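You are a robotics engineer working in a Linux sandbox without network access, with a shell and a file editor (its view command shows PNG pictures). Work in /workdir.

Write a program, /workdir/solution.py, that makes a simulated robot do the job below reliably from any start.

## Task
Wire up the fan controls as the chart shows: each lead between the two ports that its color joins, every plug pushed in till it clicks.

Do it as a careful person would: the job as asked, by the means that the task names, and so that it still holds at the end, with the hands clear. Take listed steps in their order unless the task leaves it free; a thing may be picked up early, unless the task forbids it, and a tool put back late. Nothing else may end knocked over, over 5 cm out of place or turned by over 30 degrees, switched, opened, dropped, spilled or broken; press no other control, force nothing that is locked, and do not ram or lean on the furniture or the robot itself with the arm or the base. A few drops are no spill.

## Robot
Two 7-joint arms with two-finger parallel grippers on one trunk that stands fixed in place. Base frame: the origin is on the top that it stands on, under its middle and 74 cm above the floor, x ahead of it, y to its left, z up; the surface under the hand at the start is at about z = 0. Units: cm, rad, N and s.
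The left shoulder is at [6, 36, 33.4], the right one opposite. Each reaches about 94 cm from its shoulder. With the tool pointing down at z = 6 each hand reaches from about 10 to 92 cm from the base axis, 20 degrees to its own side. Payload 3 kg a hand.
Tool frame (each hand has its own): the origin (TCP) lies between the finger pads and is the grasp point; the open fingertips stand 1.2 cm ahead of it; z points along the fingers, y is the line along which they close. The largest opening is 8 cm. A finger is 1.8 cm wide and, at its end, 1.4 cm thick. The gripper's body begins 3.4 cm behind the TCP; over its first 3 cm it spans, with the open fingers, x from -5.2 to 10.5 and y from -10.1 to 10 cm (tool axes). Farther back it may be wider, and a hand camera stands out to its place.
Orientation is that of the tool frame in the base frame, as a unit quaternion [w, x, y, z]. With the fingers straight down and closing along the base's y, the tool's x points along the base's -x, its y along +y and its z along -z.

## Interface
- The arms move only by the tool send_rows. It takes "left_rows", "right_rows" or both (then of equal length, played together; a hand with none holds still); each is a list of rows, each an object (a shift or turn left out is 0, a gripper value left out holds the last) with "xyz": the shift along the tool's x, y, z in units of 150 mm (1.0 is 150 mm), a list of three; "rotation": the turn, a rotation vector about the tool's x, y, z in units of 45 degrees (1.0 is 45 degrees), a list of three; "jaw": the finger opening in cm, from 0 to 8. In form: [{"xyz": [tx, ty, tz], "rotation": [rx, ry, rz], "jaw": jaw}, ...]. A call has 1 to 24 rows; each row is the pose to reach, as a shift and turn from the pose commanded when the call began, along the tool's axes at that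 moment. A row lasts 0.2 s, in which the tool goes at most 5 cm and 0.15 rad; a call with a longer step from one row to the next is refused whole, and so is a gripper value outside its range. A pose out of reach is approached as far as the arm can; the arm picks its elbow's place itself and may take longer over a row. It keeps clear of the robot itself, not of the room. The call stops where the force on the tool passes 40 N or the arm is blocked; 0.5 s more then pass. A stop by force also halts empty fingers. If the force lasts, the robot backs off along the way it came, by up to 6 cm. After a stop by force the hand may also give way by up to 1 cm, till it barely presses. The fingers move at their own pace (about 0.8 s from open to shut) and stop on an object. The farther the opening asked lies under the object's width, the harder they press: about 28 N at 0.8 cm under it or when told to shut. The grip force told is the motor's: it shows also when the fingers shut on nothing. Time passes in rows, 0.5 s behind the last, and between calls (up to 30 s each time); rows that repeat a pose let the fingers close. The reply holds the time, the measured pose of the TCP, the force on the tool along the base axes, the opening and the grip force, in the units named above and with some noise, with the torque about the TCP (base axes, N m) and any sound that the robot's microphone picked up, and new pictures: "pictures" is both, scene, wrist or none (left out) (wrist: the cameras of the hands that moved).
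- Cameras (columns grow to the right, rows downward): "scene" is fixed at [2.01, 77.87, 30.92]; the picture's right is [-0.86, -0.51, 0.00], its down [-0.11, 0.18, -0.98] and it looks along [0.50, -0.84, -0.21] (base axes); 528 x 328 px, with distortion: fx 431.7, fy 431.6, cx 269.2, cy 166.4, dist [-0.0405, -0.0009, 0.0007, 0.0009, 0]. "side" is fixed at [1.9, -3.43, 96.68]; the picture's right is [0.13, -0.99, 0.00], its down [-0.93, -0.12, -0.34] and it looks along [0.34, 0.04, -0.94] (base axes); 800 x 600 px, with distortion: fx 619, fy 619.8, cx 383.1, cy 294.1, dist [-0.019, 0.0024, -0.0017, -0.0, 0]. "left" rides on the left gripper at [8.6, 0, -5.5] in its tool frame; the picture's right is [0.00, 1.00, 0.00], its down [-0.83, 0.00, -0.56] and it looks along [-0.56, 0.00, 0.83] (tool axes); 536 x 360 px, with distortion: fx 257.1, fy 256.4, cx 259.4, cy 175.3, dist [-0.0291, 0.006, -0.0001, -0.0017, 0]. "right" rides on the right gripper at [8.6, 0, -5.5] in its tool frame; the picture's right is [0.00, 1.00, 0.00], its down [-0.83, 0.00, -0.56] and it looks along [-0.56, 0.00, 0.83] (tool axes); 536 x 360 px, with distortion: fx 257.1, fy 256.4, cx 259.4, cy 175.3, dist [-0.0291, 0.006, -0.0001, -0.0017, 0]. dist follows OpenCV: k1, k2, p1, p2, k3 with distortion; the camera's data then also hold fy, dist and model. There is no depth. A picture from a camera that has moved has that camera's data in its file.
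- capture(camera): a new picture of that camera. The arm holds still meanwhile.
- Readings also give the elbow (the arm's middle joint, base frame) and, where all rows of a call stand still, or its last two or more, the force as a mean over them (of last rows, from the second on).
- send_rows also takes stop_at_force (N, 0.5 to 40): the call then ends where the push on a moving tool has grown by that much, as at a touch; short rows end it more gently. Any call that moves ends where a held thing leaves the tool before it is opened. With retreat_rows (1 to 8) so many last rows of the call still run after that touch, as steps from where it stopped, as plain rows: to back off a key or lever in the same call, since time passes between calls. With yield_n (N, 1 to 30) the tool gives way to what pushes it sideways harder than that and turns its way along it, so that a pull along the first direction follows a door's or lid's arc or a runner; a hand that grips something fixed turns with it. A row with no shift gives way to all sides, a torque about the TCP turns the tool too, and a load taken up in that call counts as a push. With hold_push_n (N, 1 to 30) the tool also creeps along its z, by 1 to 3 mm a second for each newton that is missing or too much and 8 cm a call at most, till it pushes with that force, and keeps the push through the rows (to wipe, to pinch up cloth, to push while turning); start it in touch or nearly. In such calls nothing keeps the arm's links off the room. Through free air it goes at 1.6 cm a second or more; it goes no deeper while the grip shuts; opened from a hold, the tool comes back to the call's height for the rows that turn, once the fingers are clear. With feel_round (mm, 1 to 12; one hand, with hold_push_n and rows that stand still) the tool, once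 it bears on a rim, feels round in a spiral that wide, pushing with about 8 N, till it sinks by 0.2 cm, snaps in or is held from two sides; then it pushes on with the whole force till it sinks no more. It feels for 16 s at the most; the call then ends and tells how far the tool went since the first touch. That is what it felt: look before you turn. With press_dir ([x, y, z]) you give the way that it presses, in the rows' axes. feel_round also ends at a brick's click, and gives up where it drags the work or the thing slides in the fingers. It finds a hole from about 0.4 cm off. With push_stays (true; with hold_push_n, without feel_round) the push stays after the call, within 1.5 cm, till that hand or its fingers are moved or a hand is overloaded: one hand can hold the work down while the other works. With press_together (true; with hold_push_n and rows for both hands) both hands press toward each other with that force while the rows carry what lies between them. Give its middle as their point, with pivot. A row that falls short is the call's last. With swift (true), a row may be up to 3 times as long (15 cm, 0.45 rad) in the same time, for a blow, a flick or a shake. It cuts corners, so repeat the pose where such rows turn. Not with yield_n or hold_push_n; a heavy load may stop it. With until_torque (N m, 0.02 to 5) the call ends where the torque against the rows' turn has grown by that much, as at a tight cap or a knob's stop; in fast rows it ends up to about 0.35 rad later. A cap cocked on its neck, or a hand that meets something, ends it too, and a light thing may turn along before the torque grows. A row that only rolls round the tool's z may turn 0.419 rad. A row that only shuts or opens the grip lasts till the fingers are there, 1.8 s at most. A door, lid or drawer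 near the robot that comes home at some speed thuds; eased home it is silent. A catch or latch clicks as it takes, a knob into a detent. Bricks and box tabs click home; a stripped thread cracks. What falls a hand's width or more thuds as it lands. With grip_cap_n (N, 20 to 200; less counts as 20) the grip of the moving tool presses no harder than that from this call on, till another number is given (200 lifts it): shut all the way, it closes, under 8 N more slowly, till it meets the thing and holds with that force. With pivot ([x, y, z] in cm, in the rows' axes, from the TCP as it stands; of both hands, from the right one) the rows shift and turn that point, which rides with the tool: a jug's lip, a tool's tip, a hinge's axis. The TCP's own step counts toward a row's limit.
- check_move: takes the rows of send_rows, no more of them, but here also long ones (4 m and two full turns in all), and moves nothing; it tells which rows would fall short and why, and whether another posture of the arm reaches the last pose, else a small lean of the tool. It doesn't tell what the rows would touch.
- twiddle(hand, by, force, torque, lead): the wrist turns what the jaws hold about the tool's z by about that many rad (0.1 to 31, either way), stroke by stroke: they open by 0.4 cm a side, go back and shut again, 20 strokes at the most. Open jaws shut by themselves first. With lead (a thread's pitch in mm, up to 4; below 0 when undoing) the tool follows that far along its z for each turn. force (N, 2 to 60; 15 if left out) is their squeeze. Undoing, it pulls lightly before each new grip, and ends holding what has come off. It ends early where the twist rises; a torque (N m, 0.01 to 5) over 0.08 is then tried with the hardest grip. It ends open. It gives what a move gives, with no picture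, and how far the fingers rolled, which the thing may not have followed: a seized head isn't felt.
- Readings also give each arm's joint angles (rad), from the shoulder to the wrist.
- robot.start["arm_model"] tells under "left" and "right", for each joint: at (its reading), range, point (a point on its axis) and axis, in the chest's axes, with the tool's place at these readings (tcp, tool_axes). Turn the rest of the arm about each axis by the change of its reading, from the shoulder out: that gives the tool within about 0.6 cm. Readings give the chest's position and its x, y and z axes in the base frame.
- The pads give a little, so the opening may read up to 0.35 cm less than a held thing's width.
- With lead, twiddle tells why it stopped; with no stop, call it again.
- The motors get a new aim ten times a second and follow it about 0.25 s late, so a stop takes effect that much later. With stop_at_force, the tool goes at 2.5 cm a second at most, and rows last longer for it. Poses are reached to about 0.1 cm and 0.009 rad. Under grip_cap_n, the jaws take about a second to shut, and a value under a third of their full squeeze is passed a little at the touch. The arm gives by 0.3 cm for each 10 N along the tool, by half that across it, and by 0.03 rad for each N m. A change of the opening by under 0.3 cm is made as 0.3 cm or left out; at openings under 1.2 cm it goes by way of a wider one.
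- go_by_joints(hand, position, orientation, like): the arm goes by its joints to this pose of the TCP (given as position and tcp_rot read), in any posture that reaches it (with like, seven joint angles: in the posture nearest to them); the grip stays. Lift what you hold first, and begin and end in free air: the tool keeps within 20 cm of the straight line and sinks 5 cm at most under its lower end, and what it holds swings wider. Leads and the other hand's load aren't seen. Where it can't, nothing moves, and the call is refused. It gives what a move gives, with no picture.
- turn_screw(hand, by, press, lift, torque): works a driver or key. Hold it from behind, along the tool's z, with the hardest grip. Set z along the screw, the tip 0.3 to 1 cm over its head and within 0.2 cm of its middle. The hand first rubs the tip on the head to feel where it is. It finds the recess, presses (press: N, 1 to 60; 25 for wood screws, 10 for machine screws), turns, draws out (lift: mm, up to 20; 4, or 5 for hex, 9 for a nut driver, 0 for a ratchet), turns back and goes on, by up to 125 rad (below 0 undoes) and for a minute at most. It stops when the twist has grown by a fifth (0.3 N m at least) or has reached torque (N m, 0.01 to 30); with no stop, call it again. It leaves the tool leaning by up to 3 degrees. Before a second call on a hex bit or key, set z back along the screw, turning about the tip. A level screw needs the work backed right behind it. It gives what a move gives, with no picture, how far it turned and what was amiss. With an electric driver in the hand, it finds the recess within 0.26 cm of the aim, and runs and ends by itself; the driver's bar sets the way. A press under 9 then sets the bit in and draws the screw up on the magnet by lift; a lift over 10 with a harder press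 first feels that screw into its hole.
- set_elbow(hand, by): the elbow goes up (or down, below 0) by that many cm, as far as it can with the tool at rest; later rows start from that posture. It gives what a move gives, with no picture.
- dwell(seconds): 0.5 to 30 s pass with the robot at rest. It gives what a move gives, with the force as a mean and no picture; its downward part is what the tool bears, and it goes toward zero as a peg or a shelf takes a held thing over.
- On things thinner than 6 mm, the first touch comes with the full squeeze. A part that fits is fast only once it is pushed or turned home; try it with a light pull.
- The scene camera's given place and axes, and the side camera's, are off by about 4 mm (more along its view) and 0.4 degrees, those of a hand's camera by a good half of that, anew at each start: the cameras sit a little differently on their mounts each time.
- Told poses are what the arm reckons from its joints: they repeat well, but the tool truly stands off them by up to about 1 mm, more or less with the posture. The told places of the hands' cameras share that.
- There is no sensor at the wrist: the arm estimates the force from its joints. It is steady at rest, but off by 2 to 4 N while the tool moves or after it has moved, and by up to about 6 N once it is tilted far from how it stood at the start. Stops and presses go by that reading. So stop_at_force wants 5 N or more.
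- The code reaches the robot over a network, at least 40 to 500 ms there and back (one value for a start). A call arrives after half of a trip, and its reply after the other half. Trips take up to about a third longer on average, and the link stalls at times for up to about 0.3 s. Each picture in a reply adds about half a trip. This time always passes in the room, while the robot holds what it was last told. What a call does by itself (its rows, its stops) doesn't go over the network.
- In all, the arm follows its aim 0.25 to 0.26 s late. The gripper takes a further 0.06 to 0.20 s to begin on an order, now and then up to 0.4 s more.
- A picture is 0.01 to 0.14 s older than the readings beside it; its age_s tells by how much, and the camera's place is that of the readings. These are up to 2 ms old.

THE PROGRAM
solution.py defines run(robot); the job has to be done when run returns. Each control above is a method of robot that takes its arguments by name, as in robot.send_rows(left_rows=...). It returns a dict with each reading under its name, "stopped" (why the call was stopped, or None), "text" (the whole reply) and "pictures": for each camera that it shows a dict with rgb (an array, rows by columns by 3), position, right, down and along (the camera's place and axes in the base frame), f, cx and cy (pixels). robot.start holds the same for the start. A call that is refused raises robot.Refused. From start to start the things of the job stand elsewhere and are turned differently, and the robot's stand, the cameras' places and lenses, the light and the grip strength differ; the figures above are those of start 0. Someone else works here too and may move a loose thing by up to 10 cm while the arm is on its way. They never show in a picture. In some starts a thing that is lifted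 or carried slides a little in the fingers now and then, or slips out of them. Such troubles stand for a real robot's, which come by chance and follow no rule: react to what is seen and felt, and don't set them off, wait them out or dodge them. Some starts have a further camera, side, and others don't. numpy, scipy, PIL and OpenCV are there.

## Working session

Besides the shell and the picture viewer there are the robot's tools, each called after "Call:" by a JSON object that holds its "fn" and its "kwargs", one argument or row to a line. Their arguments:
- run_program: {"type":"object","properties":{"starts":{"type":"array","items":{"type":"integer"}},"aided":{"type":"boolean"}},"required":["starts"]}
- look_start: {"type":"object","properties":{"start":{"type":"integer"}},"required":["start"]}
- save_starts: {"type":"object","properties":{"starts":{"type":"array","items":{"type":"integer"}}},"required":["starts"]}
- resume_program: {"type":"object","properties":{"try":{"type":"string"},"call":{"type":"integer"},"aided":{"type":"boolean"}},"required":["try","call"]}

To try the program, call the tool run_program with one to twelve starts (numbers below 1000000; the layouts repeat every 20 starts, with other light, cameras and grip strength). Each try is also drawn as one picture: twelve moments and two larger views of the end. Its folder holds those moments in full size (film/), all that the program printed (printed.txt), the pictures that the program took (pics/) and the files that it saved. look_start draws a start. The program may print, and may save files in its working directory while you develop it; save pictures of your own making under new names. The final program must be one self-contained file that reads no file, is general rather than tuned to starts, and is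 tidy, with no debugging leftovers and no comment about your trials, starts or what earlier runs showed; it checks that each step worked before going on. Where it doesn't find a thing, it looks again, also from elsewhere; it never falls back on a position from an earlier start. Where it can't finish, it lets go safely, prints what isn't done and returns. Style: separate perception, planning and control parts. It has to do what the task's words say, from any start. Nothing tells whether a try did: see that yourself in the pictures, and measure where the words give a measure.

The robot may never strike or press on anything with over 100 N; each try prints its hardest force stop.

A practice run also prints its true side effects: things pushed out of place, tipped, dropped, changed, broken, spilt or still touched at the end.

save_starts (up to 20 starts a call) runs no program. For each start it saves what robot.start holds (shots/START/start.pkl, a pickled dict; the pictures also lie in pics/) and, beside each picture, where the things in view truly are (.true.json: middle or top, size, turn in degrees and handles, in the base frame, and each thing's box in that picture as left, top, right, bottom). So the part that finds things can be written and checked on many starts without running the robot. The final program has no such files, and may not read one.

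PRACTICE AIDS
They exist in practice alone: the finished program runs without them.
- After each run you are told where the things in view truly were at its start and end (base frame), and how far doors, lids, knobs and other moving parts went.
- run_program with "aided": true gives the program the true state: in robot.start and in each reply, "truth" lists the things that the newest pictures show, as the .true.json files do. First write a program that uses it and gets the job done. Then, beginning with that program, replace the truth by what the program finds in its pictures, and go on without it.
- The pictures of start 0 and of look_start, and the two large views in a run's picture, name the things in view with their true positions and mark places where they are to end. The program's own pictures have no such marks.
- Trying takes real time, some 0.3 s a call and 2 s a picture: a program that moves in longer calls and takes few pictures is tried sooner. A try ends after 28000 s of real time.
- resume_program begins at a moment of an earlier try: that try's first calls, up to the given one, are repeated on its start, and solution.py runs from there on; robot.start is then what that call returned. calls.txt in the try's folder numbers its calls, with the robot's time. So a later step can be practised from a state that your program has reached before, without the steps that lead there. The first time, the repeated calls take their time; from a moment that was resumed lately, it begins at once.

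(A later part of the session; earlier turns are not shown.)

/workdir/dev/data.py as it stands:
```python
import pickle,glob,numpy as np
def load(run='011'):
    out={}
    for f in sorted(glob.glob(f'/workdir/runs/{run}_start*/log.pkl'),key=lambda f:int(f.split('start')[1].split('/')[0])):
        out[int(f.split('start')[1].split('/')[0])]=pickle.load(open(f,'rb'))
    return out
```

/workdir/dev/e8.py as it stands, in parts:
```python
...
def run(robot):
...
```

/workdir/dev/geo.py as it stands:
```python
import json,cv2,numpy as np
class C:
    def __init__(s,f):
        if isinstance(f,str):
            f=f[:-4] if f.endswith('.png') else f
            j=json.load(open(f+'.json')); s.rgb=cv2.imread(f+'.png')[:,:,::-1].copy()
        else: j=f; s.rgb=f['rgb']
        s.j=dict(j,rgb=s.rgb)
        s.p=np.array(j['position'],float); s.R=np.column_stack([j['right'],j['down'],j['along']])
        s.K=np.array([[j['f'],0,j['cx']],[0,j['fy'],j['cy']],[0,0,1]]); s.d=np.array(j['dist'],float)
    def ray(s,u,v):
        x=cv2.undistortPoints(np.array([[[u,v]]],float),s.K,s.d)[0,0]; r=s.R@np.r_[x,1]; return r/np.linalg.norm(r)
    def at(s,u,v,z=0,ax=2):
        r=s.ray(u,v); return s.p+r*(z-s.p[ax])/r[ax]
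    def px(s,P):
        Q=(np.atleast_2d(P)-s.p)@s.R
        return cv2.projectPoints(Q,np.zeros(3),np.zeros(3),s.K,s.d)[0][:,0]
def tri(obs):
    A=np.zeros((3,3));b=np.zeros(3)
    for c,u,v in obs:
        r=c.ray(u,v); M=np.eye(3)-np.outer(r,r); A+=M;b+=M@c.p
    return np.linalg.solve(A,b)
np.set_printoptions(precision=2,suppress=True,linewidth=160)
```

```bash
cd /workdir; cat > src/00_head.py <<'E'
"""Wire up the fan controls as the chart shows.

The hand cameras find the ports, the chart and the plugs. Each plug is taken
from above near its rear end, turned pin down and pushed into a port of its
colour till it clicks. Lengths are in cm, angles in rad and forces in N.
"""
from dataclasses import dataclass, field
from itertools import product

import cv2
import numpy as np
from scipy import ndimage
from scipy.optimize import least_squares
from scipy.spatial.transform import Rotation

rad = np.radians
X, Y, Z = np.eye(3)

# The parts' sizes.
PLUG_RADIUS = 0.65
PLUG_HALF = 1.3                 # half the length of a plug's body
PIN = 1.0
BOOT = 1.0
CABLE_RADIUS = 0.2
BOX_TOP = 3.2
BOX_HALF_DEPTH = 3.5
PORT_PITCH = 5.0
CHART_HALF_WIDTH = 21.0
CHART_LENGTH = 30.4
CHART_DEPTH = 19.3
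CHART_SLOPE = rad(59)

# The ports as the chart lists them: the row from left to right, then the lamp.
PORT_NAMES = ("supply OUT", "wall LINE", "wall FAN", "wall LIGHT", "receiver LIGHT IN",
              "receiver FAN IN", "receiver LIGHT OUT", "receiver FAN OUT", "motor POWER",
              "lamp POWER")
# Each box: its first port, its last port and how far it reaches past them.
BOXES = ((0, 0, 3.5), (1, 3, 2.5), (4, 7, 2.5), (8, 8, 3.0), (9, 9, 3.0))
COLOURS = ("red", "black", "blue", "green", "yellow")


# ----------------------------------------------------------------------------
# Geometry
# ----------------------------------------------------------------------------

def unit(vector):
    return np.asarray(vector, float) / np.linalg.norm(vector)


def heading(angle):
    return np.array([np.cos(angle), np.sin(angle), 0.0])


def bearing(vector):
    return np.arctan2(vector[1], vector[0])


def wrap(angle):
    return (angle + np.pi) % (2 * np.pi) - np.pi


def across(axis):
    """Two unit vectors at right angles to the axis and to each other."""
    first = unit(np.cross(axis, Z if abs(axis[2]) < 0.8 else X))
    return first, np.cross(axis, first)


def grid(*ranges):
    return np.array(list(product(*ranges)), float)


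def box_distance(points, low, high):
    """Signed distance from points to a box that lies along their axes."""
    gap = np.maximum(np.subtract(low, points), np.subtract(points, high))
    return np.linalg.norm(np.maximum(gap, 0), axis=-1) + np.minimum(gap.max(axis=-1), 0)


@dataclass
class Plug:
    colour: str
    centre: np.ndarray
    axis: np.ndarray            # from the cable towards the pin
    match: float = 0.0

    @property
    def tip(self):
        return self.centre + (PLUG_HALF + PIN) * self.axis

    @property
    def rear(self):
        return self.centre - PLUG_HALF * self.axis


@dataclass
class Chart:
    foot: np.ndarray            # the middle of the board's lower edge
    yaw: float

    @property
    def axes(self):
        """Rows: away from the robot, to the left, up."""
        return np.array([heading(self.yaw), heading(self.yaw + np.pi / 2), Z])

    def face(self, left, up):
        """Points on the board, so far left of its middle and so far up its slope."""
        left, up = np.broadcast_arrays(left, up)
        local = np.stack([up * np.cos(CHART_SLOPE), left, up * np.sin(CHART_SLOPE)], axis=-1)
        return self.foot + local @ self.axes

    def corners(self):
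        sides = (-CHART_HALF_WIDTH, CHART_HALF_WIDTH)
        board = grid(sides, (0, CHART_LENGTH))
        base = self.foot + grid((CHART_DEPTH,), sides, (0,)) @ self.axes
        return np.vstack([self.face(*board.T), base])

    def distance(self, points):
        ahead, left, up = np.moveaxis((points - self.foot) @ self.axes.T, -1, 0)
        front = up * np.cos(CHART_SLOPE) - ahead * np.sin(CHART_SLOPE)
        body = np.maximum.reduce([front, up - CHART_LENGTH * np.sin(CHART_SLOPE), -ahead])
        side = np.abs(left) - CHART_HALF_WIDTH
        return np.where(np.minimum(body, side) > 0, np.hypot(body, side), np.maximum(body, side))
E
cat > src/10_perception.py <<'E'


# ----------------------------------------------------------------------------
# Perception
# ----------------------------------------------------------------------------

# Log colour ratios (red to green, blue to yellow) with the table's taken as zero:
# for each colour, the background nearest to it and the colour itself.
NEUTRAL = np.array([-0.08, 0.27])
HUES = {"red": ((0, 0), (1.0, -0.4)), "green": ((0, 0), (-0.92, 0.07)),
        "yellow": ((0, 0), (0.06, -1.1)), "blue": (NEUTRAL, (-0.55, 1.19))}


class View:
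    """One picture of a hand camera, freed of distortion."""

    def __init__(self, picture, tool_position, tool_axes, opening, table_tint=None):
        self.origin = np.array(picture["position"], float)
        self.axes = np.column_stack([picture["right"], picture["down"], picture["along"]])
        self.focal = picture["f"]
        self.lens = np.array([[picture["f"], 0, picture["cx"]],
                              [0, picture.get("fy", picture["f"]), picture["cy"]], [0, 0, 1]])
        rgb = cv2.undistort(np.asarray(picture["rgb"], np.float32), self.lens,
                            np.array(picture.get("dist", np.zeros(5)), float))
        self.shape = rgb.shape[:2]
        self.value = rgb.max(axis=2) + 4
        logs = np.log(cv2.GaussianBlur(rgb, (0, 0), 0.6) + 4)
        self.tint = np.dstack([logs[..., 0] - logs[..., 1], logs[..., 2] - logs[..., :2].mean(2)])
        self.tool_position, self.tool_axes = tool_position, tool_axes
        self.clear = self._beside_fingers(opening)
        self.table_tint = self._table_tint() if table_tint is None else table_tint
        self.tint -= self.table_tint
        self._shares = {}

    def _beside_fingers(self, opening):
        fingers = np.zeros(self.shape, bool)
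        for side in (-1, 1):
            tip = grid((-1.0, 1.0), side * (opening / 2 + np.array([-0.3, 1.6])), (-0.8, 1.45))
            root = grid((-1.3, 1.3), side * (opening / 2 + np.array([0.2, 3.2])), (-4.2,))
            for part in (tip, np.vstack([tip[::2], root])):
                fingers |= self.outline(self.tool_position + part @ self.tool_axes.T, 3)
        return ~fingers

    def _table_tint(self):
        tints = self.sample(self.tint, grid(np.arange(31, 50), np.arange(-20, 36), (0,)))
        return np.nanmedian(tints, axis=0)

    def depth(self, points):
        return (points - self.origin) @ self.axes[:, 2]

    def pixels(self, points):
        local = (points - self.origin) @ self.axes @ self.lens.T
        return local[..., :2] / np.maximum(local[..., 2:], 0.05)

    def ray(self, pixel):
        return unit(self.axes @ np.linalg.solve(self.lens, [pixel[0], pixel[1], 1]))

    def at_height(self, pixel, height):
        ray = self.ray(pixel)
        return self.origin + np.multiply.outer((height - self.origin[2]) / min(ray[2], -0.05), ray)

    def outline(self, points, grow=0):
        """The pixels that the points' convex hull covers."""
        mask = np.zeros(self.shape, np.uint8)
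        hull = cv2.convexHull(np.clip(self.pixels(points), -2e4, 2e4).round().astype(np.int32))
        cv2.fillConvexPoly(mask, hull, 1)
        return cv2.dilate(mask, np.ones((2 * grow + 1,) * 2, np.uint8)) > 0

    def sample(self, image, points):
        """The image's values where the points show; NaN where they don't."""
        pixels = self.pixels(points).astype(np.float32).reshape(-1, 2)
        rows = -(-len(pixels) // 1000)
        where = np.resize(pixels, (rows * 1000, 2)).reshape(rows, 1000, 2)
        known = np.where(self.clear.reshape(self.shape + (1,) * (image.ndim - 2)), image, np.nan)
        values = cv2.remap(known.astype(np.float32), where, None, cv2.INTER_LINEAR,
                           borderValue=(np.nan,) * 4)
        values = values.reshape((-1,) + image.shape[2:])[:len(pixels)]
        return values.reshape(points.shape[:-1] + image.shape[2:])

    def hide(self, points, grow=2):
        self.clear = self.clear & ~self.outline(points, grow)

    def share(self, colour):
        """For each pixel, how much of it has that colour, from 0 to 1."""
        if colour not in self._shares:
            self._shares[colour] = self._black() if colour == "black" else self._hue(colour)
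        return self._shares[colour]

    def _hue(self, colour):
        ground, hue = np.array(HUES[colour], np.float32)
        offset, way = self.tint - ground, unit(hue - ground)
        along, aside = offset @ way, np.abs(offset @ [-way[1], way[0]])
        amount = np.clip((along / np.linalg.norm(hue - ground) - 0.16) / 0.44, 0, 1)
        return (amount * np.clip((0.12 + 0.75 * along - aside) / 0.15, 0, 1)).astype(np.float32)

    def _black(self):
        size = int(2.8 * self.focal / max(self.origin[2] - 2, 8)) | 1
        kernel = cv2.getStructuringElement(cv2.MORPH_ELLIPSE, (size, size))
        ground = cv2.morphologyEx(cv2.GaussianBlur(self.value, (0, 0), 1), cv2.MORPH_CLOSE, kernel)
        return self.darkness(ground)

    def darkness(self, ground):
        grey = np.clip((0.55 - np.linalg.norm(self.tint - NEUTRAL, axis=2)) / 0.2, 0, 1)
        return (np.clip((0.85 - self.value / ground) / 0.4, 0, 1) * grey).astype(np.float32)


def mean_known(values, axis=0, fill=0.0):
    known = np.isfinite(values)
    count = known.sum(axis=axis)
    return np.where(count > 0, np.where(known, values, 0).sum(axis=axis) / np.maximum(count, 1), fill)


def ring_score(view, points):
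    """How well a gold ring round a dark hole shows at each of the points."""
    def circle(image, radius):
        offsets = np.array([radius * heading(a) for a in np.arange(12) * np.pi / 6])
        return view.sample(image, points[..., None, :] + offsets)

    gold = np.clip(-view.tint[..., 1], -0.25, 0.6)
    light = np.log(view.value)
    ring = np.sort(circle(gold, 0.58) - circle(gold, 1.12), axis=-1)[..., :9].mean(axis=-1)
    hole = np.median(circle(light, 0.58), axis=-1) - circle(light, 0.12).mean(axis=-1)
    return np.clip(ring / 0.6, 0, 1) * np.clip(0.3 + hole, 0, 1.3)


def find_ring(views, near, reach=1.0):
    """The middle of the port's ring near that point, and how well it shows."""
    for step in (reach / 5, reach / 20):
        offsets = np.arange(-5, 6) * step
        points = near + grid(offsets, offsets, (0,))
        scores = mean_known(np.array([ring_score(view, points) for view in views]))
        weights = np.maximum(scores - 0.85 * scores.max(), 0) + 1e-9
        near = weights @ points / weights.sum()
    return near, scores.max()


def find_ports(views):
    """The ten ports in the chart's order, or None."""
    step = 0.25
    xs, ys = np.arange(14, 52, step), np.arange(-44, 44, step)
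    points = np.dstack([*np.meshgrid(xs, ys, indexing="ij"), np.full((len(xs), len(ys)), BOX_TOP)])
    scores = np.nan_to_num([ring_score(view, points) for view in views]).max(axis=0)
    peaks = (scores == ndimage.maximum_filter(scores, 9)) & (scores > 0.3)
    rings = points[peaks][np.argsort(-scores[peaks])[:24]]
    if len(rings) < 7:
        return None

    def near_line(first, second):
        return np.abs(np.cross(rings - first, unit(second - first))[:, 2]) < 0.7

    in_row = max((near_line(a, b) for a, b in product(rings, rings) if a[1] > b[1] + 10),
                 key=np.sum, default=None)
    if in_row is None or in_row.all() or in_row.sum() < 6:
        return None
    slope, offset = np.polyfit(rings[in_row, 1], rings[in_row, 0], 1)
    ys = ys[::-1]
    line = np.column_stack([offset + slope * ys, ys, np.full(len(ys), BOX_TOP)])
    rows = np.round((line[:, 0] - xs[0]) / step).astype(int).clip(0, len(xs) - 1)
    along = ndimage.maximum_filter(scores, (5, 1))[rows, np.arange(len(ys))[::-1]]
    places = arrange_row(ndimage.gaussian_filter1d(along, 1), step)
    ports = np.vstack([line[places], rings[~in_row][0]])
    found = [find_ring(views, port) for port in ports]
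    for first, last, _ in BOXES:
        shifts = [found[i][0] - ports[i] for i in range(first, last + 1) if found[i][1] > 0.2]
        if 2 * len(shifts) <= last - first:
            return None
        ports[first:last + 1] += np.median(shifts, axis=0)
    return ports


def arrange_row(scores, step):
    """The places along the row that suit the boxes' pattern of ports best."""
    best = {place: (score, [place]) for place, score in enumerate(scores)}
    for port in range(1, 9):
        new_box = any(port == first for first, _, _ in BOXES)
        gaps = range(int(6 / step), int(14 / step)) if new_box else [round(PORT_PITCH / step)]
        reached = {}
        for (place, (total, path)), gap in product(best.items(), gaps):
            there = place + gap
            if there < len(scores) and total + scores[there] > reached.get(there, (-1,))[0]:
                reached[there] = (total + scores[there], path + [there])
        best = reached
    return max(best.values())[1]


def find_chart(views, near=None):
    """Where the chart stands, from the outline of its pale board; None if it doesn't show."""
    edge, rise = np.linspace(-20, 20, 17), np.linspace(1, 15, 8)
    inside = np.vstack([grid(edge, (0.35,)), grid((-20.65, 20.65), rise), grid(edge[::2], (3.5, 22))])
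    sides = grid((-21.35, 21.35), rise)
    before = grid((-0.35, -1.2), edge, (-0.25,))
    pales = [np.clip(1.6 - np.linalg.norm(view.tint - NEUTRAL * 0.9, axis=2) / 0.15, 0, 1)
             for view in views]
    origin = Chart(np.zeros(3), 0.0)
    marks = np.vstack([origin.face(*inside.T), origin.face(*sides.T), before])
    signs = np.where(np.arange(len(marks)) < len(inside), 1, -1)

    def best_of(guesses, blur):
        turns = Rotation.from_rotvec(np.outer(guesses[:, 2], Z)).as_matrix()
        points = marks @ turns.transpose(0, 2, 1) + (guesses * [1, 1, 0] + 0.25 * Z)[:, None]
        seen = mean_known(np.array([view.sample(cv2.GaussianBlur(pale, (0, 0), blur), points)
                                    for view, pale in zip(views, pales)]), fill=0.5)
        scores = ((2 * seen - 1) * signs).mean(axis=1)
        return guesses[scores.argmax()], scores.max()

    if near is None:
        guess, _ = best_of(grid(np.arange(41, 60, 1.2), np.arange(-20, 28, 1.5),
                                rad(np.arange(-18, 19, 3))), 4)
    else:
        guess = np.array([*near.foot[:2], near.yaw])
    for scale, blur in ((1, 2), (0.35, 1), (0.12, 1)):
        steps = np.arange(-3, 4) * scale
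        guess, score = best_of(guess + grid(0.5 * steps, 0.7 * steps, rad(steps)), blur)
    return Chart(np.array([guess[0], guess[1], 0.25]), guess[2]) if score > 0.45 else None


def read_chart(view, chart):
    """The colour of the line that ends at each port, or None.

    A scan across the board that cuts nine lines gives the row's ports from left to
    right. The line that has only one end in the row leads to the lamp.
    """
    step = 0.1
    lefts = np.arange(CHART_HALF_WIDTH - 0.5, 0.5 - CHART_HALF_WIDTH, -step)
    readings = []
    for up in np.arange(5, CHART_LENGTH - 5, 0.25):
        points = chart.face(lefts[:, None], up + np.linspace(-0.7, 0.7, 5))
        shares = np.array([view.sample(view.share(colour), points).min(axis=1) for colour in COLOURS])
        if np.isnan(shares).any():
            continue
        runs = ndimage.find_objects(ndimage.label(shares.max(axis=0) > 0.5)[0])
        row = [COLOURS[shares[:, run].sum(axis=1).argmax()] for run, in runs
               if (run.stop - run.start) * step > 0.35]
        single = [colour for colour in COLOURS if row.count(colour) == 1]
        if len(row) == 9 and len(single) == 1 and max(map(row.count, COLOURS)) == 2:
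            readings.append(tuple(row + single))
    return max(readings, key=readings.count) if len(readings) >= 3 else None


RIM = np.array([(np.cos(a), np.sin(a)) for a in np.arange(16) * np.pi / 8])
# A plug's parts, each as two rims (place along the axis, radius): body, boot, cable.
PLUG_PARTS = (((PLUG_HALF, PLUG_RADIUS), (-PLUG_HALF, PLUG_RADIUS)),
              ((-PLUG_HALF, 0.38), (-PLUG_HALF - BOOT, 0.27)),
              ((-PLUG_HALF, CABLE_RADIUS), (-PLUG_HALF - BOOT - 2, CABLE_RADIUS)))


def silhouette(view, centre, axis, pixels, parts=PLUG_PARTS):
    """How far, in pixels, each of these pixels lies outside a plug's outline."""
    rim = RIM @ across(axis)
    outside = np.full(len(pixels), np.inf)
    for part in parts:
        points = np.vstack([centre + along * axis + radius * rim for along, radius in part])
        corners = view.pixels(points)
        hull = corners[cv2.convexHull(corners.astype(np.float32), returnPoints=False)[:, 0]]
        edges = np.roll(hull, -1, axis=0) - hull
        normals = edges[:, ::-1] * [1, -1] / (np.linalg.norm(edges, axis=1)[:, None] + 1e-9)
        outside = np.minimum(outside, (pixels @ normals.T - (hull * normals).sum(axis=1)).max(axis=1))
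    return outside


def fit_plug(views, guess, trust=(0.02, 0.02, 0.3, 0.05, 0.6), rounds=(0.3, 0.0)):
    """The plug near the guess whose outline suits the pictures best.

    trust weighs a shift along x, y and z and the two turns against the pictures.
    """
    plug = guess
    for blur in rounds:
        patches = [patch for view in views if (patch := plug_patch(view, plug, blur))]
        if not patches:
            return Plug(guess.colour, guess.centre, guess.axis)
        tilts = np.array(across(guess.axis))

        def pose(change):
            return guess.centre + change[:3], unit(guess.axis + change[3:] @ tilts)

        def covers(change):
            return np.concatenate([np.clip(0.5 - silhouette(view, *pose(change), pixels) / soft, 0, 1)
                                   for view, pixels, _, soft, _ in patches])

        seen = np.concatenate([patch[2] for patch in patches])
        weight = np.concatenate([np.full(len(patch[2]), patch[4]) for patch in patches])
        start = np.concatenate([plug.centre - guess.centre, tilts @ plug.axis / (plug.axis @ guess.axis)])
        change = least_squares(
            lambda change: np.concatenate([weight * (covers(change - 1) - seen), trust * (change - 1)]),
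            start + 1, diff_step=5e-3, max_nfev=10, xtol=2e-3, ftol=1e-3).x - 1
        cover = covers(change)
        plug = Plug(guess.colour, *pose(change))
        plug.match = weight**2 @ np.minimum(cover, seen) / (weight**2 @ np.maximum(cover, seen) + 0.05)
    return plug


def plug_patch(view, plug, blur):
    """The pixels round a plug: view, places, colour shares, edge width and weight."""
    if view.depth(plug.centre) < 4:
        return None
    scale = view.focal / view.depth(plug.centre)
    reach = PLUG_HALF + BOOT + 0.3 + blur
    rim = RIM @ across(plug.axis) * (PLUG_RADIUS + 0.4 + blur)
    near = view.outline(plug.centre + np.vstack([rim + reach * plug.axis, rim - reach * plug.axis]))
    stride = max(1, round(scale / 12))
    rows, columns = np.nonzero((near & view.clear)[::stride, ::stride])
    rows, columns = rows * stride, columns * stride
    if len(rows) * stride**2 < 2 * scale**2:
        return None
    share = view.share(plug.colour)
    if blur:
        share = cv2.GaussianBlur(share, (0, 0), 0.6 * blur * scale)
    return (view, np.column_stack([columns, rows]).astype(float), share[rows, columns],
            2.0 + 1.8 * blur * scale, stride / scale)


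def thick_blobs(view, colour):
    """The patches of that colour that are as thick as a plug: middle and long way, in pixels."""
    thickness = cv2.distanceTransform((view.share(colour) > 0.5).astype(np.uint8), cv2.DIST_L2, 5)
    scale = view.focal / view.origin[2]
    labels, _ = ndimage.label((thickness > 0.43 * scale) & view.clear, np.ones((3, 3)))
    for label, box in enumerate(ndimage.find_objects(labels), 1):
        pixels = (np.argwhere(labels[box] == label) + [box[0].start, box[1].start])[:, ::-1]
        if 0.15 * scale**2 < len(pixels) < 5 * scale**2:
            middle = pixels.mean(axis=0)
            yield middle, np.linalg.svd(pixels - middle, full_matrices=False)[2][0]


def find_plugs(views, colour, skip=()):
    """The plugs of that colour, the clearest first, but for those near the points in skip."""
    heights = np.arange(PLUG_RADIUS, 14, 0.25)
    blurred = [cv2.GaussianBlur(view.share(colour), (0, 0), 0.3 * view.focal / view.origin[2])
               for view in views]
    guesses = []
    for view in views:
        for middle, way in thick_blobs(view, colour):
            line = view.at_height(middle, heights)
            support = np.array([other.sample(share, line) for other, share in zip(views, blurred)])
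            scores = (np.nan_to_num(support, nan=0.6) - 0.6).sum(axis=0) - 0.015 * heights
            best = scores.argmax()
            axis = unit(view.at_height(middle + way, heights[best]) - line[best])
            guesses.append((scores[best], Plug(colour, line[best], axis)))
    plugs, tried = [], list(skip)
    for score, guess in sorted(guesses, key=lambda entry: -entry[0])[:10]:
        if score < 0.1 or any(np.linalg.norm(guess.centre - point) < 1.3 for point in tried):
            continue
        axes = [guess.axis, -guess.axis] + [-Z] * int(guess.centre[2] > 1.6)
        plug = max((fit_plug(views, Plug(colour, guess.centre, axis)) for axis in axes),
                   key=lambda plug: plug.match)
        if plug.match > 0.58 and all(np.linalg.norm(plug.centre - point) > 1.1 for point in tried):
            plugs.append(plug)
            tried.append(plug.centre)
    return sorted(plugs, key=lambda plug: -plug.match)
E
cat > dev/tp.py <<'E'
import sys,time; sys.path.insert(0,'dev')
from data import *
exec(open('src/00_head.py').read()+open('src/10_perception.py').read())
np.set_printoptions(precision=2,suppress=True,linewidth=200)
def mk(e,tint=None): return View(e['pic'],*e['tool'],e['width'],tint)
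D=load()
for s,L in D.items():
    t=time.time(); V=[mk(e) for e in L[:3]]; P=find_ports(V); t1=time.time()
    cv=mk(L[3],V[0].table_tint); ch=find_chart(V); ch2=find_chart([cv],ch); t2=time.time()
    T=[t for t in L[3]['truth'] if 'chart' in t['name']][0]
    print(s,'ports',None if P is None else (P[0,0].round(1),P[8,0].round(1),P[:9,1].round(1),P[9,:2].round(1)),'%.1f %.1f'%(t1-t,t2-t1))
    print('   chart',ch.foot[:2]-T['centre'][:2],round(np.degrees(ch.yaw)-T['yaw']-90,1),ch2.foot[:2]-T['centre'][:2],''.join(c[2] for c in read_chart(cv,ch) or []))
E
python dev/tp.py
```

```text
1 ports (np.float64(25.9), np.float64(26.0), array([ 26.2,  17.2,  12.2,   7.2,  -0.8,  -5.8, -10.8, -15.8, -24.8]), array([ 38.8, -26.8])) 0.8 0.2
   chart [-9.56 -0.37] 0.2 [-9.45 -0.29] ddauuaelle
3 ports (np.float64(25.4), np.float64(25.5), array([ 26.6,  17.6,  12.6,   7.6,  -0.4,  -5.4, -10.4, -15.4, -24.4]), array([ 38.3, -26.4])) 0.7 0.2
   chart [-10.06   0.03] 1.0 [-10.     0.03] ddauuaelle
4 ports (np.float64(25.9), np.float64(25.8), array([ 26.6,  17.6,  12.6,   7.6,  -0.5,  -5.5, -10.5, -15.5, -24.5]), array([ 38.7, -26.6])) 0.9 0.3
   chart [-9.57  0.74] 0.8 [-9.63  0.49] ddauuaelle
5 ports (np.float64(26.0), np.float64(26.0), array([ 26.2,  17.2,  12.2,   7.2,  -0.8,  -5.8, -10.8, -15.8, -24.8]), array([ 38.8, -26.7])) 1.0 0.3
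   chart [-9.63 -0.4 ] 0.5 [-9.52 -0.4 ] ddauuaelle
6 ports (np.float64(25.8), np.float64(25.8), array([ 26.3,  17.4,  12.4,   7.4,  -0.7,  -5.7, -10.7, -15.7, -24.6]), array([ 38.6, -26.6])) 1.0 0.3
   chart [-9.96  0.22] 0.5 [-9.79  0.29] ddauuaelle
9 ports (np.float64(25.6), np.float64(25.7), array([ 26.6,  17.5,  12.5,   7.5,  -0.6,  -5.6, -10.6, -15.6, -24.7]), array([ 38.6, -26.7])) 1.0 0.3
   chart [-9.56 -0.36] -0.5 [-9.71  0.05] ddauuaelle
11 ports (np.float64(25.3), np.float64(25.3), array([ 26.7,  17.5,  12.5,   7.5,  -0.6,  -5.6, -10.6, -15.6, -25. ]), array([ 38.4, -27. ])) 1.0 0.3
   chart [-9.76 -0.22] 1.0 [-9.97 -0.87] ddauuaelle
14 ports (np.float64(25.8), np.float64(25.9), array([ 26.5,  17.4,  12.4,   7.4,  -0.6,  -5.6, -10.6, -15.6, -24.8]), array([ 38.8, -26.9])) 1.0 0.3
   chart [-9.46 -0.12] 0.5 [-9.58 -0.82] ddauuaelle
16 ports (np.float64(25.7), np.float64(25.9), array([ 26.7,  17.6,  12.6,   7.6,  -0.6,  -5.6, -10.6, -15.6, -24.6]), array([ 38.8, -26.6])) 1.0 0.3
   chart [-9.54  0.3 ] 0.0 [-9.54  0.3 ] 
19 ports (np.float64(26.2), np.float64(26.2), array([ 16.5,   7.5,   2.5,  -2.5, -10.5, -15.5, -20.5, -25.5, -34.5]), array([ 39. , -36.5])) 1.0 0.3
   chart [-9.31 -0.34] -0.3 [-9.31 -0.34] ddauuaelle
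```

```bash
cd /workdir; cat > dev/tq.py <<'E'
import sys,time; sys.path.insert(0,'dev')
from data import *
exec(open('src/00_head.py').read()+open('src/10_perception.py').read())
np.set_printoptions(precision=2,suppress=True,linewidth=200)
def mk(e,tint=None): return View(e['pic'],*e['tool'],e['width'],tint)
D=load()
E=[]
for s,L in D.items():
    V=[mk(e) for e in L[:3]]; ch=find_chart(V); P=find_ports(V)
    for v in V: v.hide(ch.corners())
    T={tuple(t['centre']):t for e in L for t in e['truth'] if 'plug' in t['name']}
    t0=time.time(); out=[]
    for col in COLOURS:
        pl=find_plugs(V,col); tr=[t for t in T.values() if col in t['name']]
        for p in pl:
            t=min(tr,key=lambda t:np.linalg.norm(t['centre']-p.centre)); d=p.centre-t['centre']
            a=np.degrees(wrap(2*(bearing(p.axis)-rad(t['yaw']-90)))/2)
            if np.linalg.norm(d)>1: out.append(f'FALSE {col} {p.centre} {p.match:.2f}'); continue
            E.append([*d,a,np.degrees(np.arcsin(-p.axis[2])),p.match,COLOURS.index(col)])
            o=[u for u in tr if u is not t]
            if o and (p.centre-o[0]['centre'])@p.axis<0: out.append(f'FLIP {col} {p.centre}')
        for t in tr:
            if not any(np.linalg.norm(t['centre']-p.centre)<1 for p in pl): out.append(f'MISS {col} {t["centre"]}')
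    print(s,'%.1f'%(time.time()-t0),out)
E=np.array(E)
for i,c in enumerate(COLOURS): e=E[E[:,6]==i]; print(c,e.mean(0)[:6],e.std(0)[:6],np.abs(e).max(0)[:5],e[:,5].min().round(2))
L=D[16]; V=[mk(e) for e in L[:3]]; cv=mk(L[3],V[0].table_tint)
def show(v):
    im=np.zeros(v.shape+(3,)); 
    for c,k in zip(COLOURS,[(0,0,255),(255,255,255),(255,80,0),(0,255,0),(0,255,255)]): im+=v.share(c)[...,None]*k
    im[~v.clear]+=50; return im.clip(0,255).astype(np.uint8)
cv2.imwrite('tmp/a.png',np.vstack([np.hstack([show(V[1]),show(cv),show(mk(L[4],V[0].table_tint))]),np.hstack([L[i]['pic']['rgb'][:,:,::-1] for i in (1,3,4)])]))
E
python dev/tq.py
```

```text
1 3.0 []
3 2.7 []
4 5.3 []
5 3.6 []
6 2.9 []
9 3.7 ['MISS blue [35.2, 19.0, 0.6]']
11 3.3 []
14 2.7 []
16 2.9 []
19 2.2 ['FALSE black [ 22.43 -39.29   0.25] 0.63']
red [-0.11 -0.08  0.01 -0.42  1.83  0.89] [0.19 0.15 0.22 3.63 3.9  0.03] [ 0.58  0.35  0.38 15.85  9.36] 0.8
black [-0.12 -0.01 -0.09  0.73 -1.25  0.82] [0.2  0.12 0.24 2.29 3.1  0.04] [ 0.61  0.23  0.55 10.25  8.13] 0.74
blue [-0.12 -0.09 -0.07  4.93  8.21  0.85] [ 0.22  0.13  0.25 19.55  3.85  0.02] [ 0.62  0.34  0.4  86.61 15.97] 0.82
green [-0.08 -0.09 -0.    1.6   3.84  0.9 ] [0.25 0.11 0.27 4.69 2.95 0.02] [ 0.65  0.28  0.42 12.92 10.32] 0.84
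yellow [-0.12 -0.08  0.03  2.14 -2.25  0.86] [0.22 0.15 0.29 6.16 3.64 0.03] [ 0.6   0.36  0.57 28.77  7.68] 0.81
```

View /workdir/tmp/a.png

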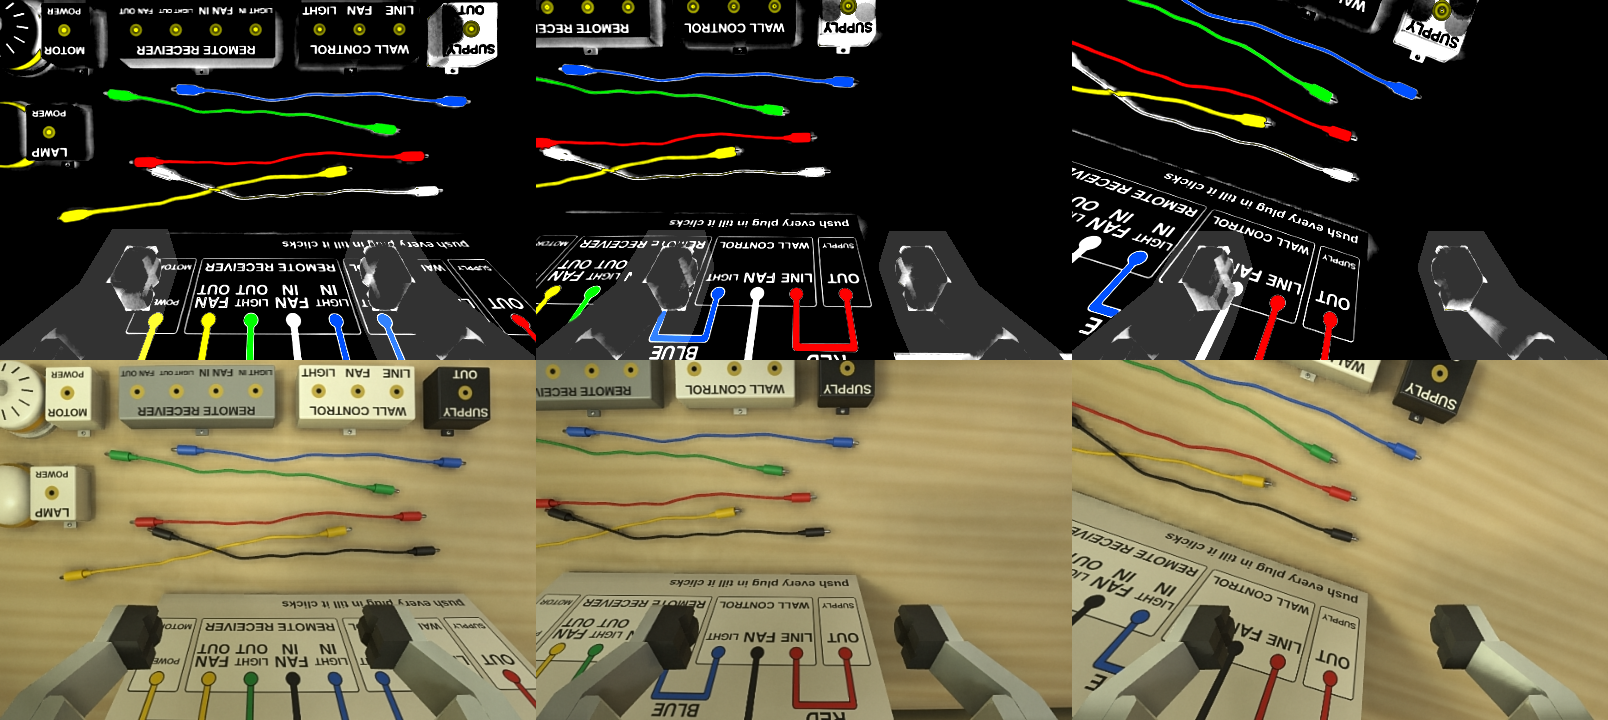

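```bash
cd /workdir; cat runs/011_start16/calls.txt | cut -c1-200 | head -14; cat > tmp/t.py <<'E'
import sys; sys.path.insert(0,'dev')
from data import *; np.set_printoptions(precision=2,suppress=True,linewidth=200)
D=load()
for s in (16,14):
  for e in D[s][:6]: print(s,e['tag'],e['hand'],e['pic']['position'],e['tool'][0],e['q'])
E
python tmp/t.py
```

```text
1 2.7 s send_rows
2 4.7 s send_rows
3 5.0 s capture
4 7.9 s send_rows
5 8.2 s capture
6 10.8 s send_rows
7 11.2 s capture
8 13.3 s send_rows
9 13.6 s capture
10 14.8 s send_rows
11 16.4 s send_rows
12 16.7 s capture
13 19.9 s send_rows
14 20.2 s capture
16 survey right [ 44.11 -22.09  35.87] [ 48.06 -22.03  26.65] [0.058, 0.115, 0.204, 2.068, 0.122, 1.532, 0.229]
16 survey right [44.09 -0.11 35.88] [48.01 -0.04 26.64] [0.286, 0.394, 0.351, 1.716, 0.213, 1.538, 0.586]
16 survey right [44.   21.76 35.91] [47.85 21.82 26.5 ] [0.707, 1.164, 0.389, 0.44, 0.12, 1.943, 0.953]
16 chart right [44.28 20.22 36.46] [48.87 20.25 27.49] [0.766, 1.309, 0.403, 0.108, 0.028, 2.075, 0.949]
16 close black right [43.5  19.39 32.72] [48.11 21.41 24.05] [0.764, 1.183, 0.363, 0.421, -0.047, 1.944, 0.613]
16 close black right [46.77 12.66 17.9 ] [46.62 20.2  11.09] [0.654, 0.838, 0.415, 1.429, -0.45, 1.112, -0.368]
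14 survey right [ 43.94 -21.96  35.95] [ 48.07 -21.98  26.67] [0.12, 0.115, 0.14, 2.065, 0.131, 1.538, 0.22]
14 survey right [43.94 -0.02 35.83] [48.06 -0.09 26.57] [0.339, 0.391, 0.291, 1.712, 0.229, 1.545, 0.574]
14 survey right [43.69 21.94 35.72] [47.83 21.9  26.61] [0.733, 1.189, 0.335, 0.379, 0.157, 1.965, 0.951]
14 chart right [44.19  8.24 37.9 ] [52.76  8.16 32.38] [0.565, 0.305, 0.215, 1.688, -0.063, 1.161, 0.799]
14 close black right [49.75 16.31 17.89] [49.76 22.4   9.89] [0.866, 1.122, 0.229, 0.874, -0.391, 1.473, -0.475]
14 close black right [49.71  9.33 17.9 ] [49.72 16.77 11.11] [0.675, 0.78, 0.29, 1.494, -0.36, 1.054, -0.475]
```

```bash
cd /workdir; cat > tmp/t.py <<'E'
import sys,os,json; sys.path.insert(0,'dev')
from geo import *
ims=[]
for s in range(20):
    c=C(f'shots/{s}/pics/000_side')
    X,Y=np.meshgrid(np.arange(85,-15,-.5),np.arange(60,-75,-.5),indexing='ij')
    uv=c.px(np.c_[X.ravel(),Y.ravel(),np.full(X.size,0.)]).reshape(*X.shape,2).astype(np.float32)
    im=cv2.remap(c.rgb[:,:,::-1],uv[...,0],uv[...,1],cv2.INTER_AREA).copy(); cv2.putText(im,str(s),(3,18),0,0.6,(255,0,255),2)
    im[(85-73)*2,::3]=(255,0,255); im[::3,(60+54)*2]=(255,0,255); ims.append(im)
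cv2.imwrite('tmp/a.png',np.vstack([np.hstack(ims[i:i+5]) for i in range(0,len(ims),5)]))
E
python tmp/t.py
```

```text
(no output)
```

View /workdir/tmp/a.png

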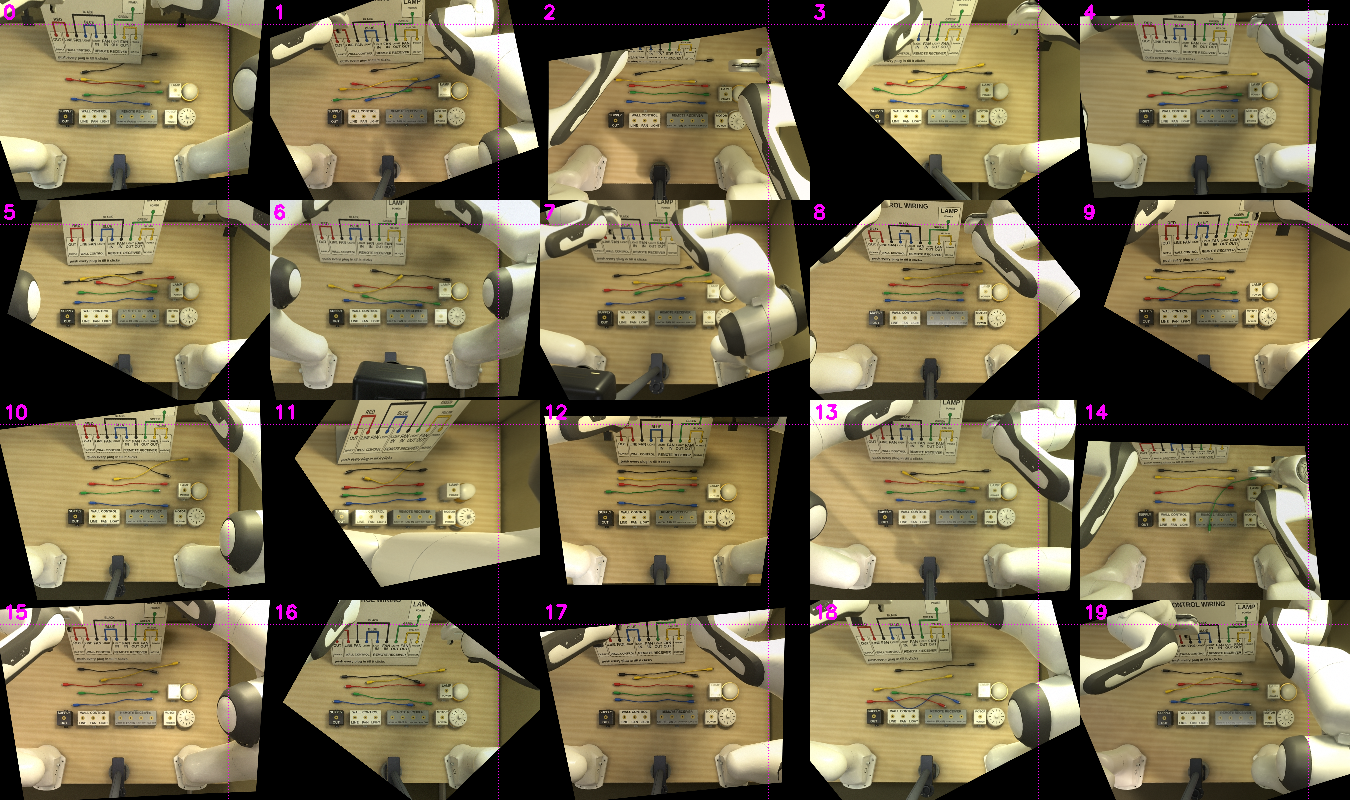

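```bash
cd /workdir; python - <<'E'
import pickle,numpy as np
for s in range(20):
    st=pickle.load(open(f'shots/{s}/start.pkl','rb')); print(s,*[np.round(st['pictures'][c]['position']).astype(int) for c in ('scene','side')],np.round(st['left_position']).astype(int),np.round(st['right_position']).astype(int),end=' | ' if s%2==0 else '\n')
E
sed -n 1,3p runs/00[2-7]*/printed.txt | cut -c1-150 | head -0; grep -h -o "'stopped.\{0,120\}" runs/00*/printed.txt | sort | uniq -c | head; grep -h -i -E "check_move|fall|short" runs/00*/printed.txt | cut -c1-400 | head -5
```

```text
0 [ 2 78 31] [ 2 -3 97] [54 26 33] [ 60 -21  25] | 1 [31 76 64] [ 10 -12 104] [54 21 26] [ 53 -27  27]
2 [-9  0 90] [ 49  -3 102] [64 16 34] [ 51 -32  35] | 3 [20 74 60] [ 4 22 98] [51 23 26] [ 49 -27  30]
4 [10 78 39] [ 10   2 100] [62 20 33] [ 49 -25  29] | 5 [15 67 76] [  3  14 102] [62 30 33] [ 52 -27  35]
6 [30 66 73] [-13  -1 130] [63 23 32] [ 59 -27  29] | 7 [26 65 73] [-13 -17 129] [52 20 28] [ 48 -20  31]
8 [15 71 63] [ 21  -1 104] [63 24 30] [ 55 -22  29] | 9 [29 72 58] [ 3 14 95] [53 24 32] [ 50 -17  35]
10 [15 75 32] [ 11 -10 103] [66 14 34] [ 57 -38  30] | 11 [ 27   4 103] [ 3 60 71] [52 24 34] [ 63 -25  28]
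12 [29 62 74] [ 3  0 97] [55 18 26] [ 58 -24  27] | 13 [17 75 37] [13  0 99] [63 13 27] [ 49 -27  31]
14 [ 6 69 67] [ 48   0 106] [62 27 33] [ 49 -27  26] | 15 [18 56 81] [ 12  -6 101] [50 18 35] [ 65 -24  28]
16 [25 72 64] [ 11  15 100] [56 26 31] [ 50 -22  28] | 17 [16 81 31] [  8  -5 100] [51 17 32] [ 49 -20  32]
18 [ 6 68 68] [  7 -15  99] [58 17 31] [ 60 -23  30] | 19 [10 57 69] [ 20 -18 103] [55  4 29] [ 57 -38  25]
      1 'stopped', 'text', 'taken', 'truth', 'pictures']) dict_keys(['position', 'right', 'down', 'along', 'f', 'cx', 'cy', 'fy', 'dist'
```

```bash
cd /workdir; cat > dev/tc.py <<'E'
import sys,time; sys.path.insert(0,'dev')
from data import *
exec(open('src/00_head.py').read()+open('src/10_perception.py').read())
np.set_printoptions(precision=2,suppress=True,linewidth=200)
def mk(e,tint=None): return View(e['pic'],*e['tool'],e['width'],tint)
def calibrate(views,ports):
    sights=[]
    for v in views:
        for i,p in enumerate(ports):
            r,s=find_ring([v],p,1.2)
            if s>0.45: sights.append((v,i,v.pixels(r)))
    def misfit(x):
        turn=Rotation.from_rotvec(x[3:6]).as_matrix(); P=ports+np.c_[x[6:].reshape(-1,2),np.zeros(10)]
        out=[]
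        for v,i,px in sights:
            l=((P[i]-v.origin)@v.axes-x[:3])@turn@v.lens.T
            out.append((l[:2]/l[2]-px)/np.hypot(0.4,0.07*v.focal/l[2]))
        return np.r_[np.ravel(out),x[:3]/0.2,x[3:6]/rad(.3),x[6:]/1.0]
    r=least_squares(misfit,np.zeros(26),loss='soft_l1',x_scale='jac')
    return r.x,len(sights),np.sqrt((r.fun**2).mean())
for s,L in load().items():
    V=[mk(e) for e in L[:3]]; P=find_ports(V); A=V+[mk(e,V[0].table_tint) for e in L[4:]]
    x,n,rms=calibrate(A,P); Q=P+np.c_[x[6:].reshape(-1,2),np.zeros(10)]
    for v in A: v.origin=v.origin+v.axes@x[:3]; v.axes=v.axes@Rotation.from_rotvec(x[3:6]).as_matrix()
    E=[]
    for k in (1,3):
        col=L[3+k]['tag'].split()[1]; vs=A[2+k:4+k]
        for t in L[3+k]['truth']:
            if 'plug' in t['name'] and all(np.isfinite(v.sample(v.value,np.array([t['centre']]))).all() for v in vs):
                c=np.array(t['centre']); p=fit_plug(vs,Plug(t['name'].split()[0],c+[.3,.3,0],Y*np.sign(c[1]))); E.append([*(p.centre-c),np.degrees(np.arcsin(-p.axis[2])),p.match])
    E=np.array(E); print(s,L[0]['hand'],x[:3],np.degrees(x[3:6]),n,round(rms,2),Q[[0,8,9],:2].ravel(),'|',len(E),np.median(E,0),E.std(0)[:4])
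E
python dev/tc.py
```

```text
1 left [ 0.2  -0.04  0.05] [-0.07  0.    0.13] 27 0.23 [ 26.    26.37  26.04 -24.53  38.8  -26.53] | 7 [-0.07  0.05 -0.08  2.23  0.91] [0.05 0.17 0.18 3.32]
3 right [ 0.11  0.2  -0.14] [-0.26 -0.05  0.  ] 27 0.31 [ 25.71  26.67  25.81 -24.4   38.63 -26.4 ] | 7 [-0.17  0.03 -0.08  2.65  0.93] [0.07 0.14 0.15 2.82]
4 left [0.03 0.   0.13] [-0.03 -0.03 -0.15] 26 0.19 [ 25.89  26.56  25.97 -24.5   38.78 -26.51] | 5 [0.01 0.09 0.01 3.4  0.91] [0.04 0.11 0.08 4.12]
5 left [ 0.07 -0.02 -0.11] [-0.05  0.01  0.05] 29 0.24 [ 26.02  26.32  26.01 -24.7   38.8  -26.68] | 7 [-0.04 -0.23 -0.1   1.62  0.91] [0.11 0.12 0.25 5.77]
6 left [-0.12  0.15 -0.11] [-0.    0.3  -0.05] 27 0.48 [ 25.84  26.44  25.99 -24.59  38.8  -26.59] | 5 [ 0.08 -0.   -0.03  1.22  0.93] [0.03 0.06 0.11 1.83]
9 right [ 0.03 -0.06  0.35] [-0.1  -0.16  0.06] 23 0.35 [ 25.85  26.39  25.89 -24.61  38.67 -26.64] | 10 [ 0.02  0.02 -0.09  4.34  0.91] [0.24 0.16 0.56 4.96]
11 right [ 0.2  -0.06  0.53] [-0.32  0.05  0.08] 24 0.44 [ 25.8   26.68  25.78 -24.41  38.6  -26.44] | 8 [-0.15 -0.02 -0.09  3.08  0.92] [0.07 0.18 0.2  2.53]
14 right [ 0.15 -0.21  0.33] [0.03 0.18 0.03] 24 0.29 [ 25.74  26.68  25.82 -24.39  38.62 -26.42] | 8 [-0.13 -0.07  0.03  2.42  0.92] [0.08 0.06 0.14 2.65]
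16 right [0.02 0.05 0.24] [-0.18 -0.21  0.15] 27 0.28 [ 26.1   26.43  26.13 -24.59  38.93 -26.61] | 8 [ 0.16 -0.1  -0.17  1.97  0.92] [0.05 0.21 0.15 4.62]
19 left [-0.19 -0.16  0.01] [0.16 0.08 0.11] 23 0.22 [ 25.9   16.43  25.93 -34.58  38.73 -36.57] | 8 [-0.02 -0.   -0.    2.06  0.91] [0.06 0.07 0.08 2.39]
```

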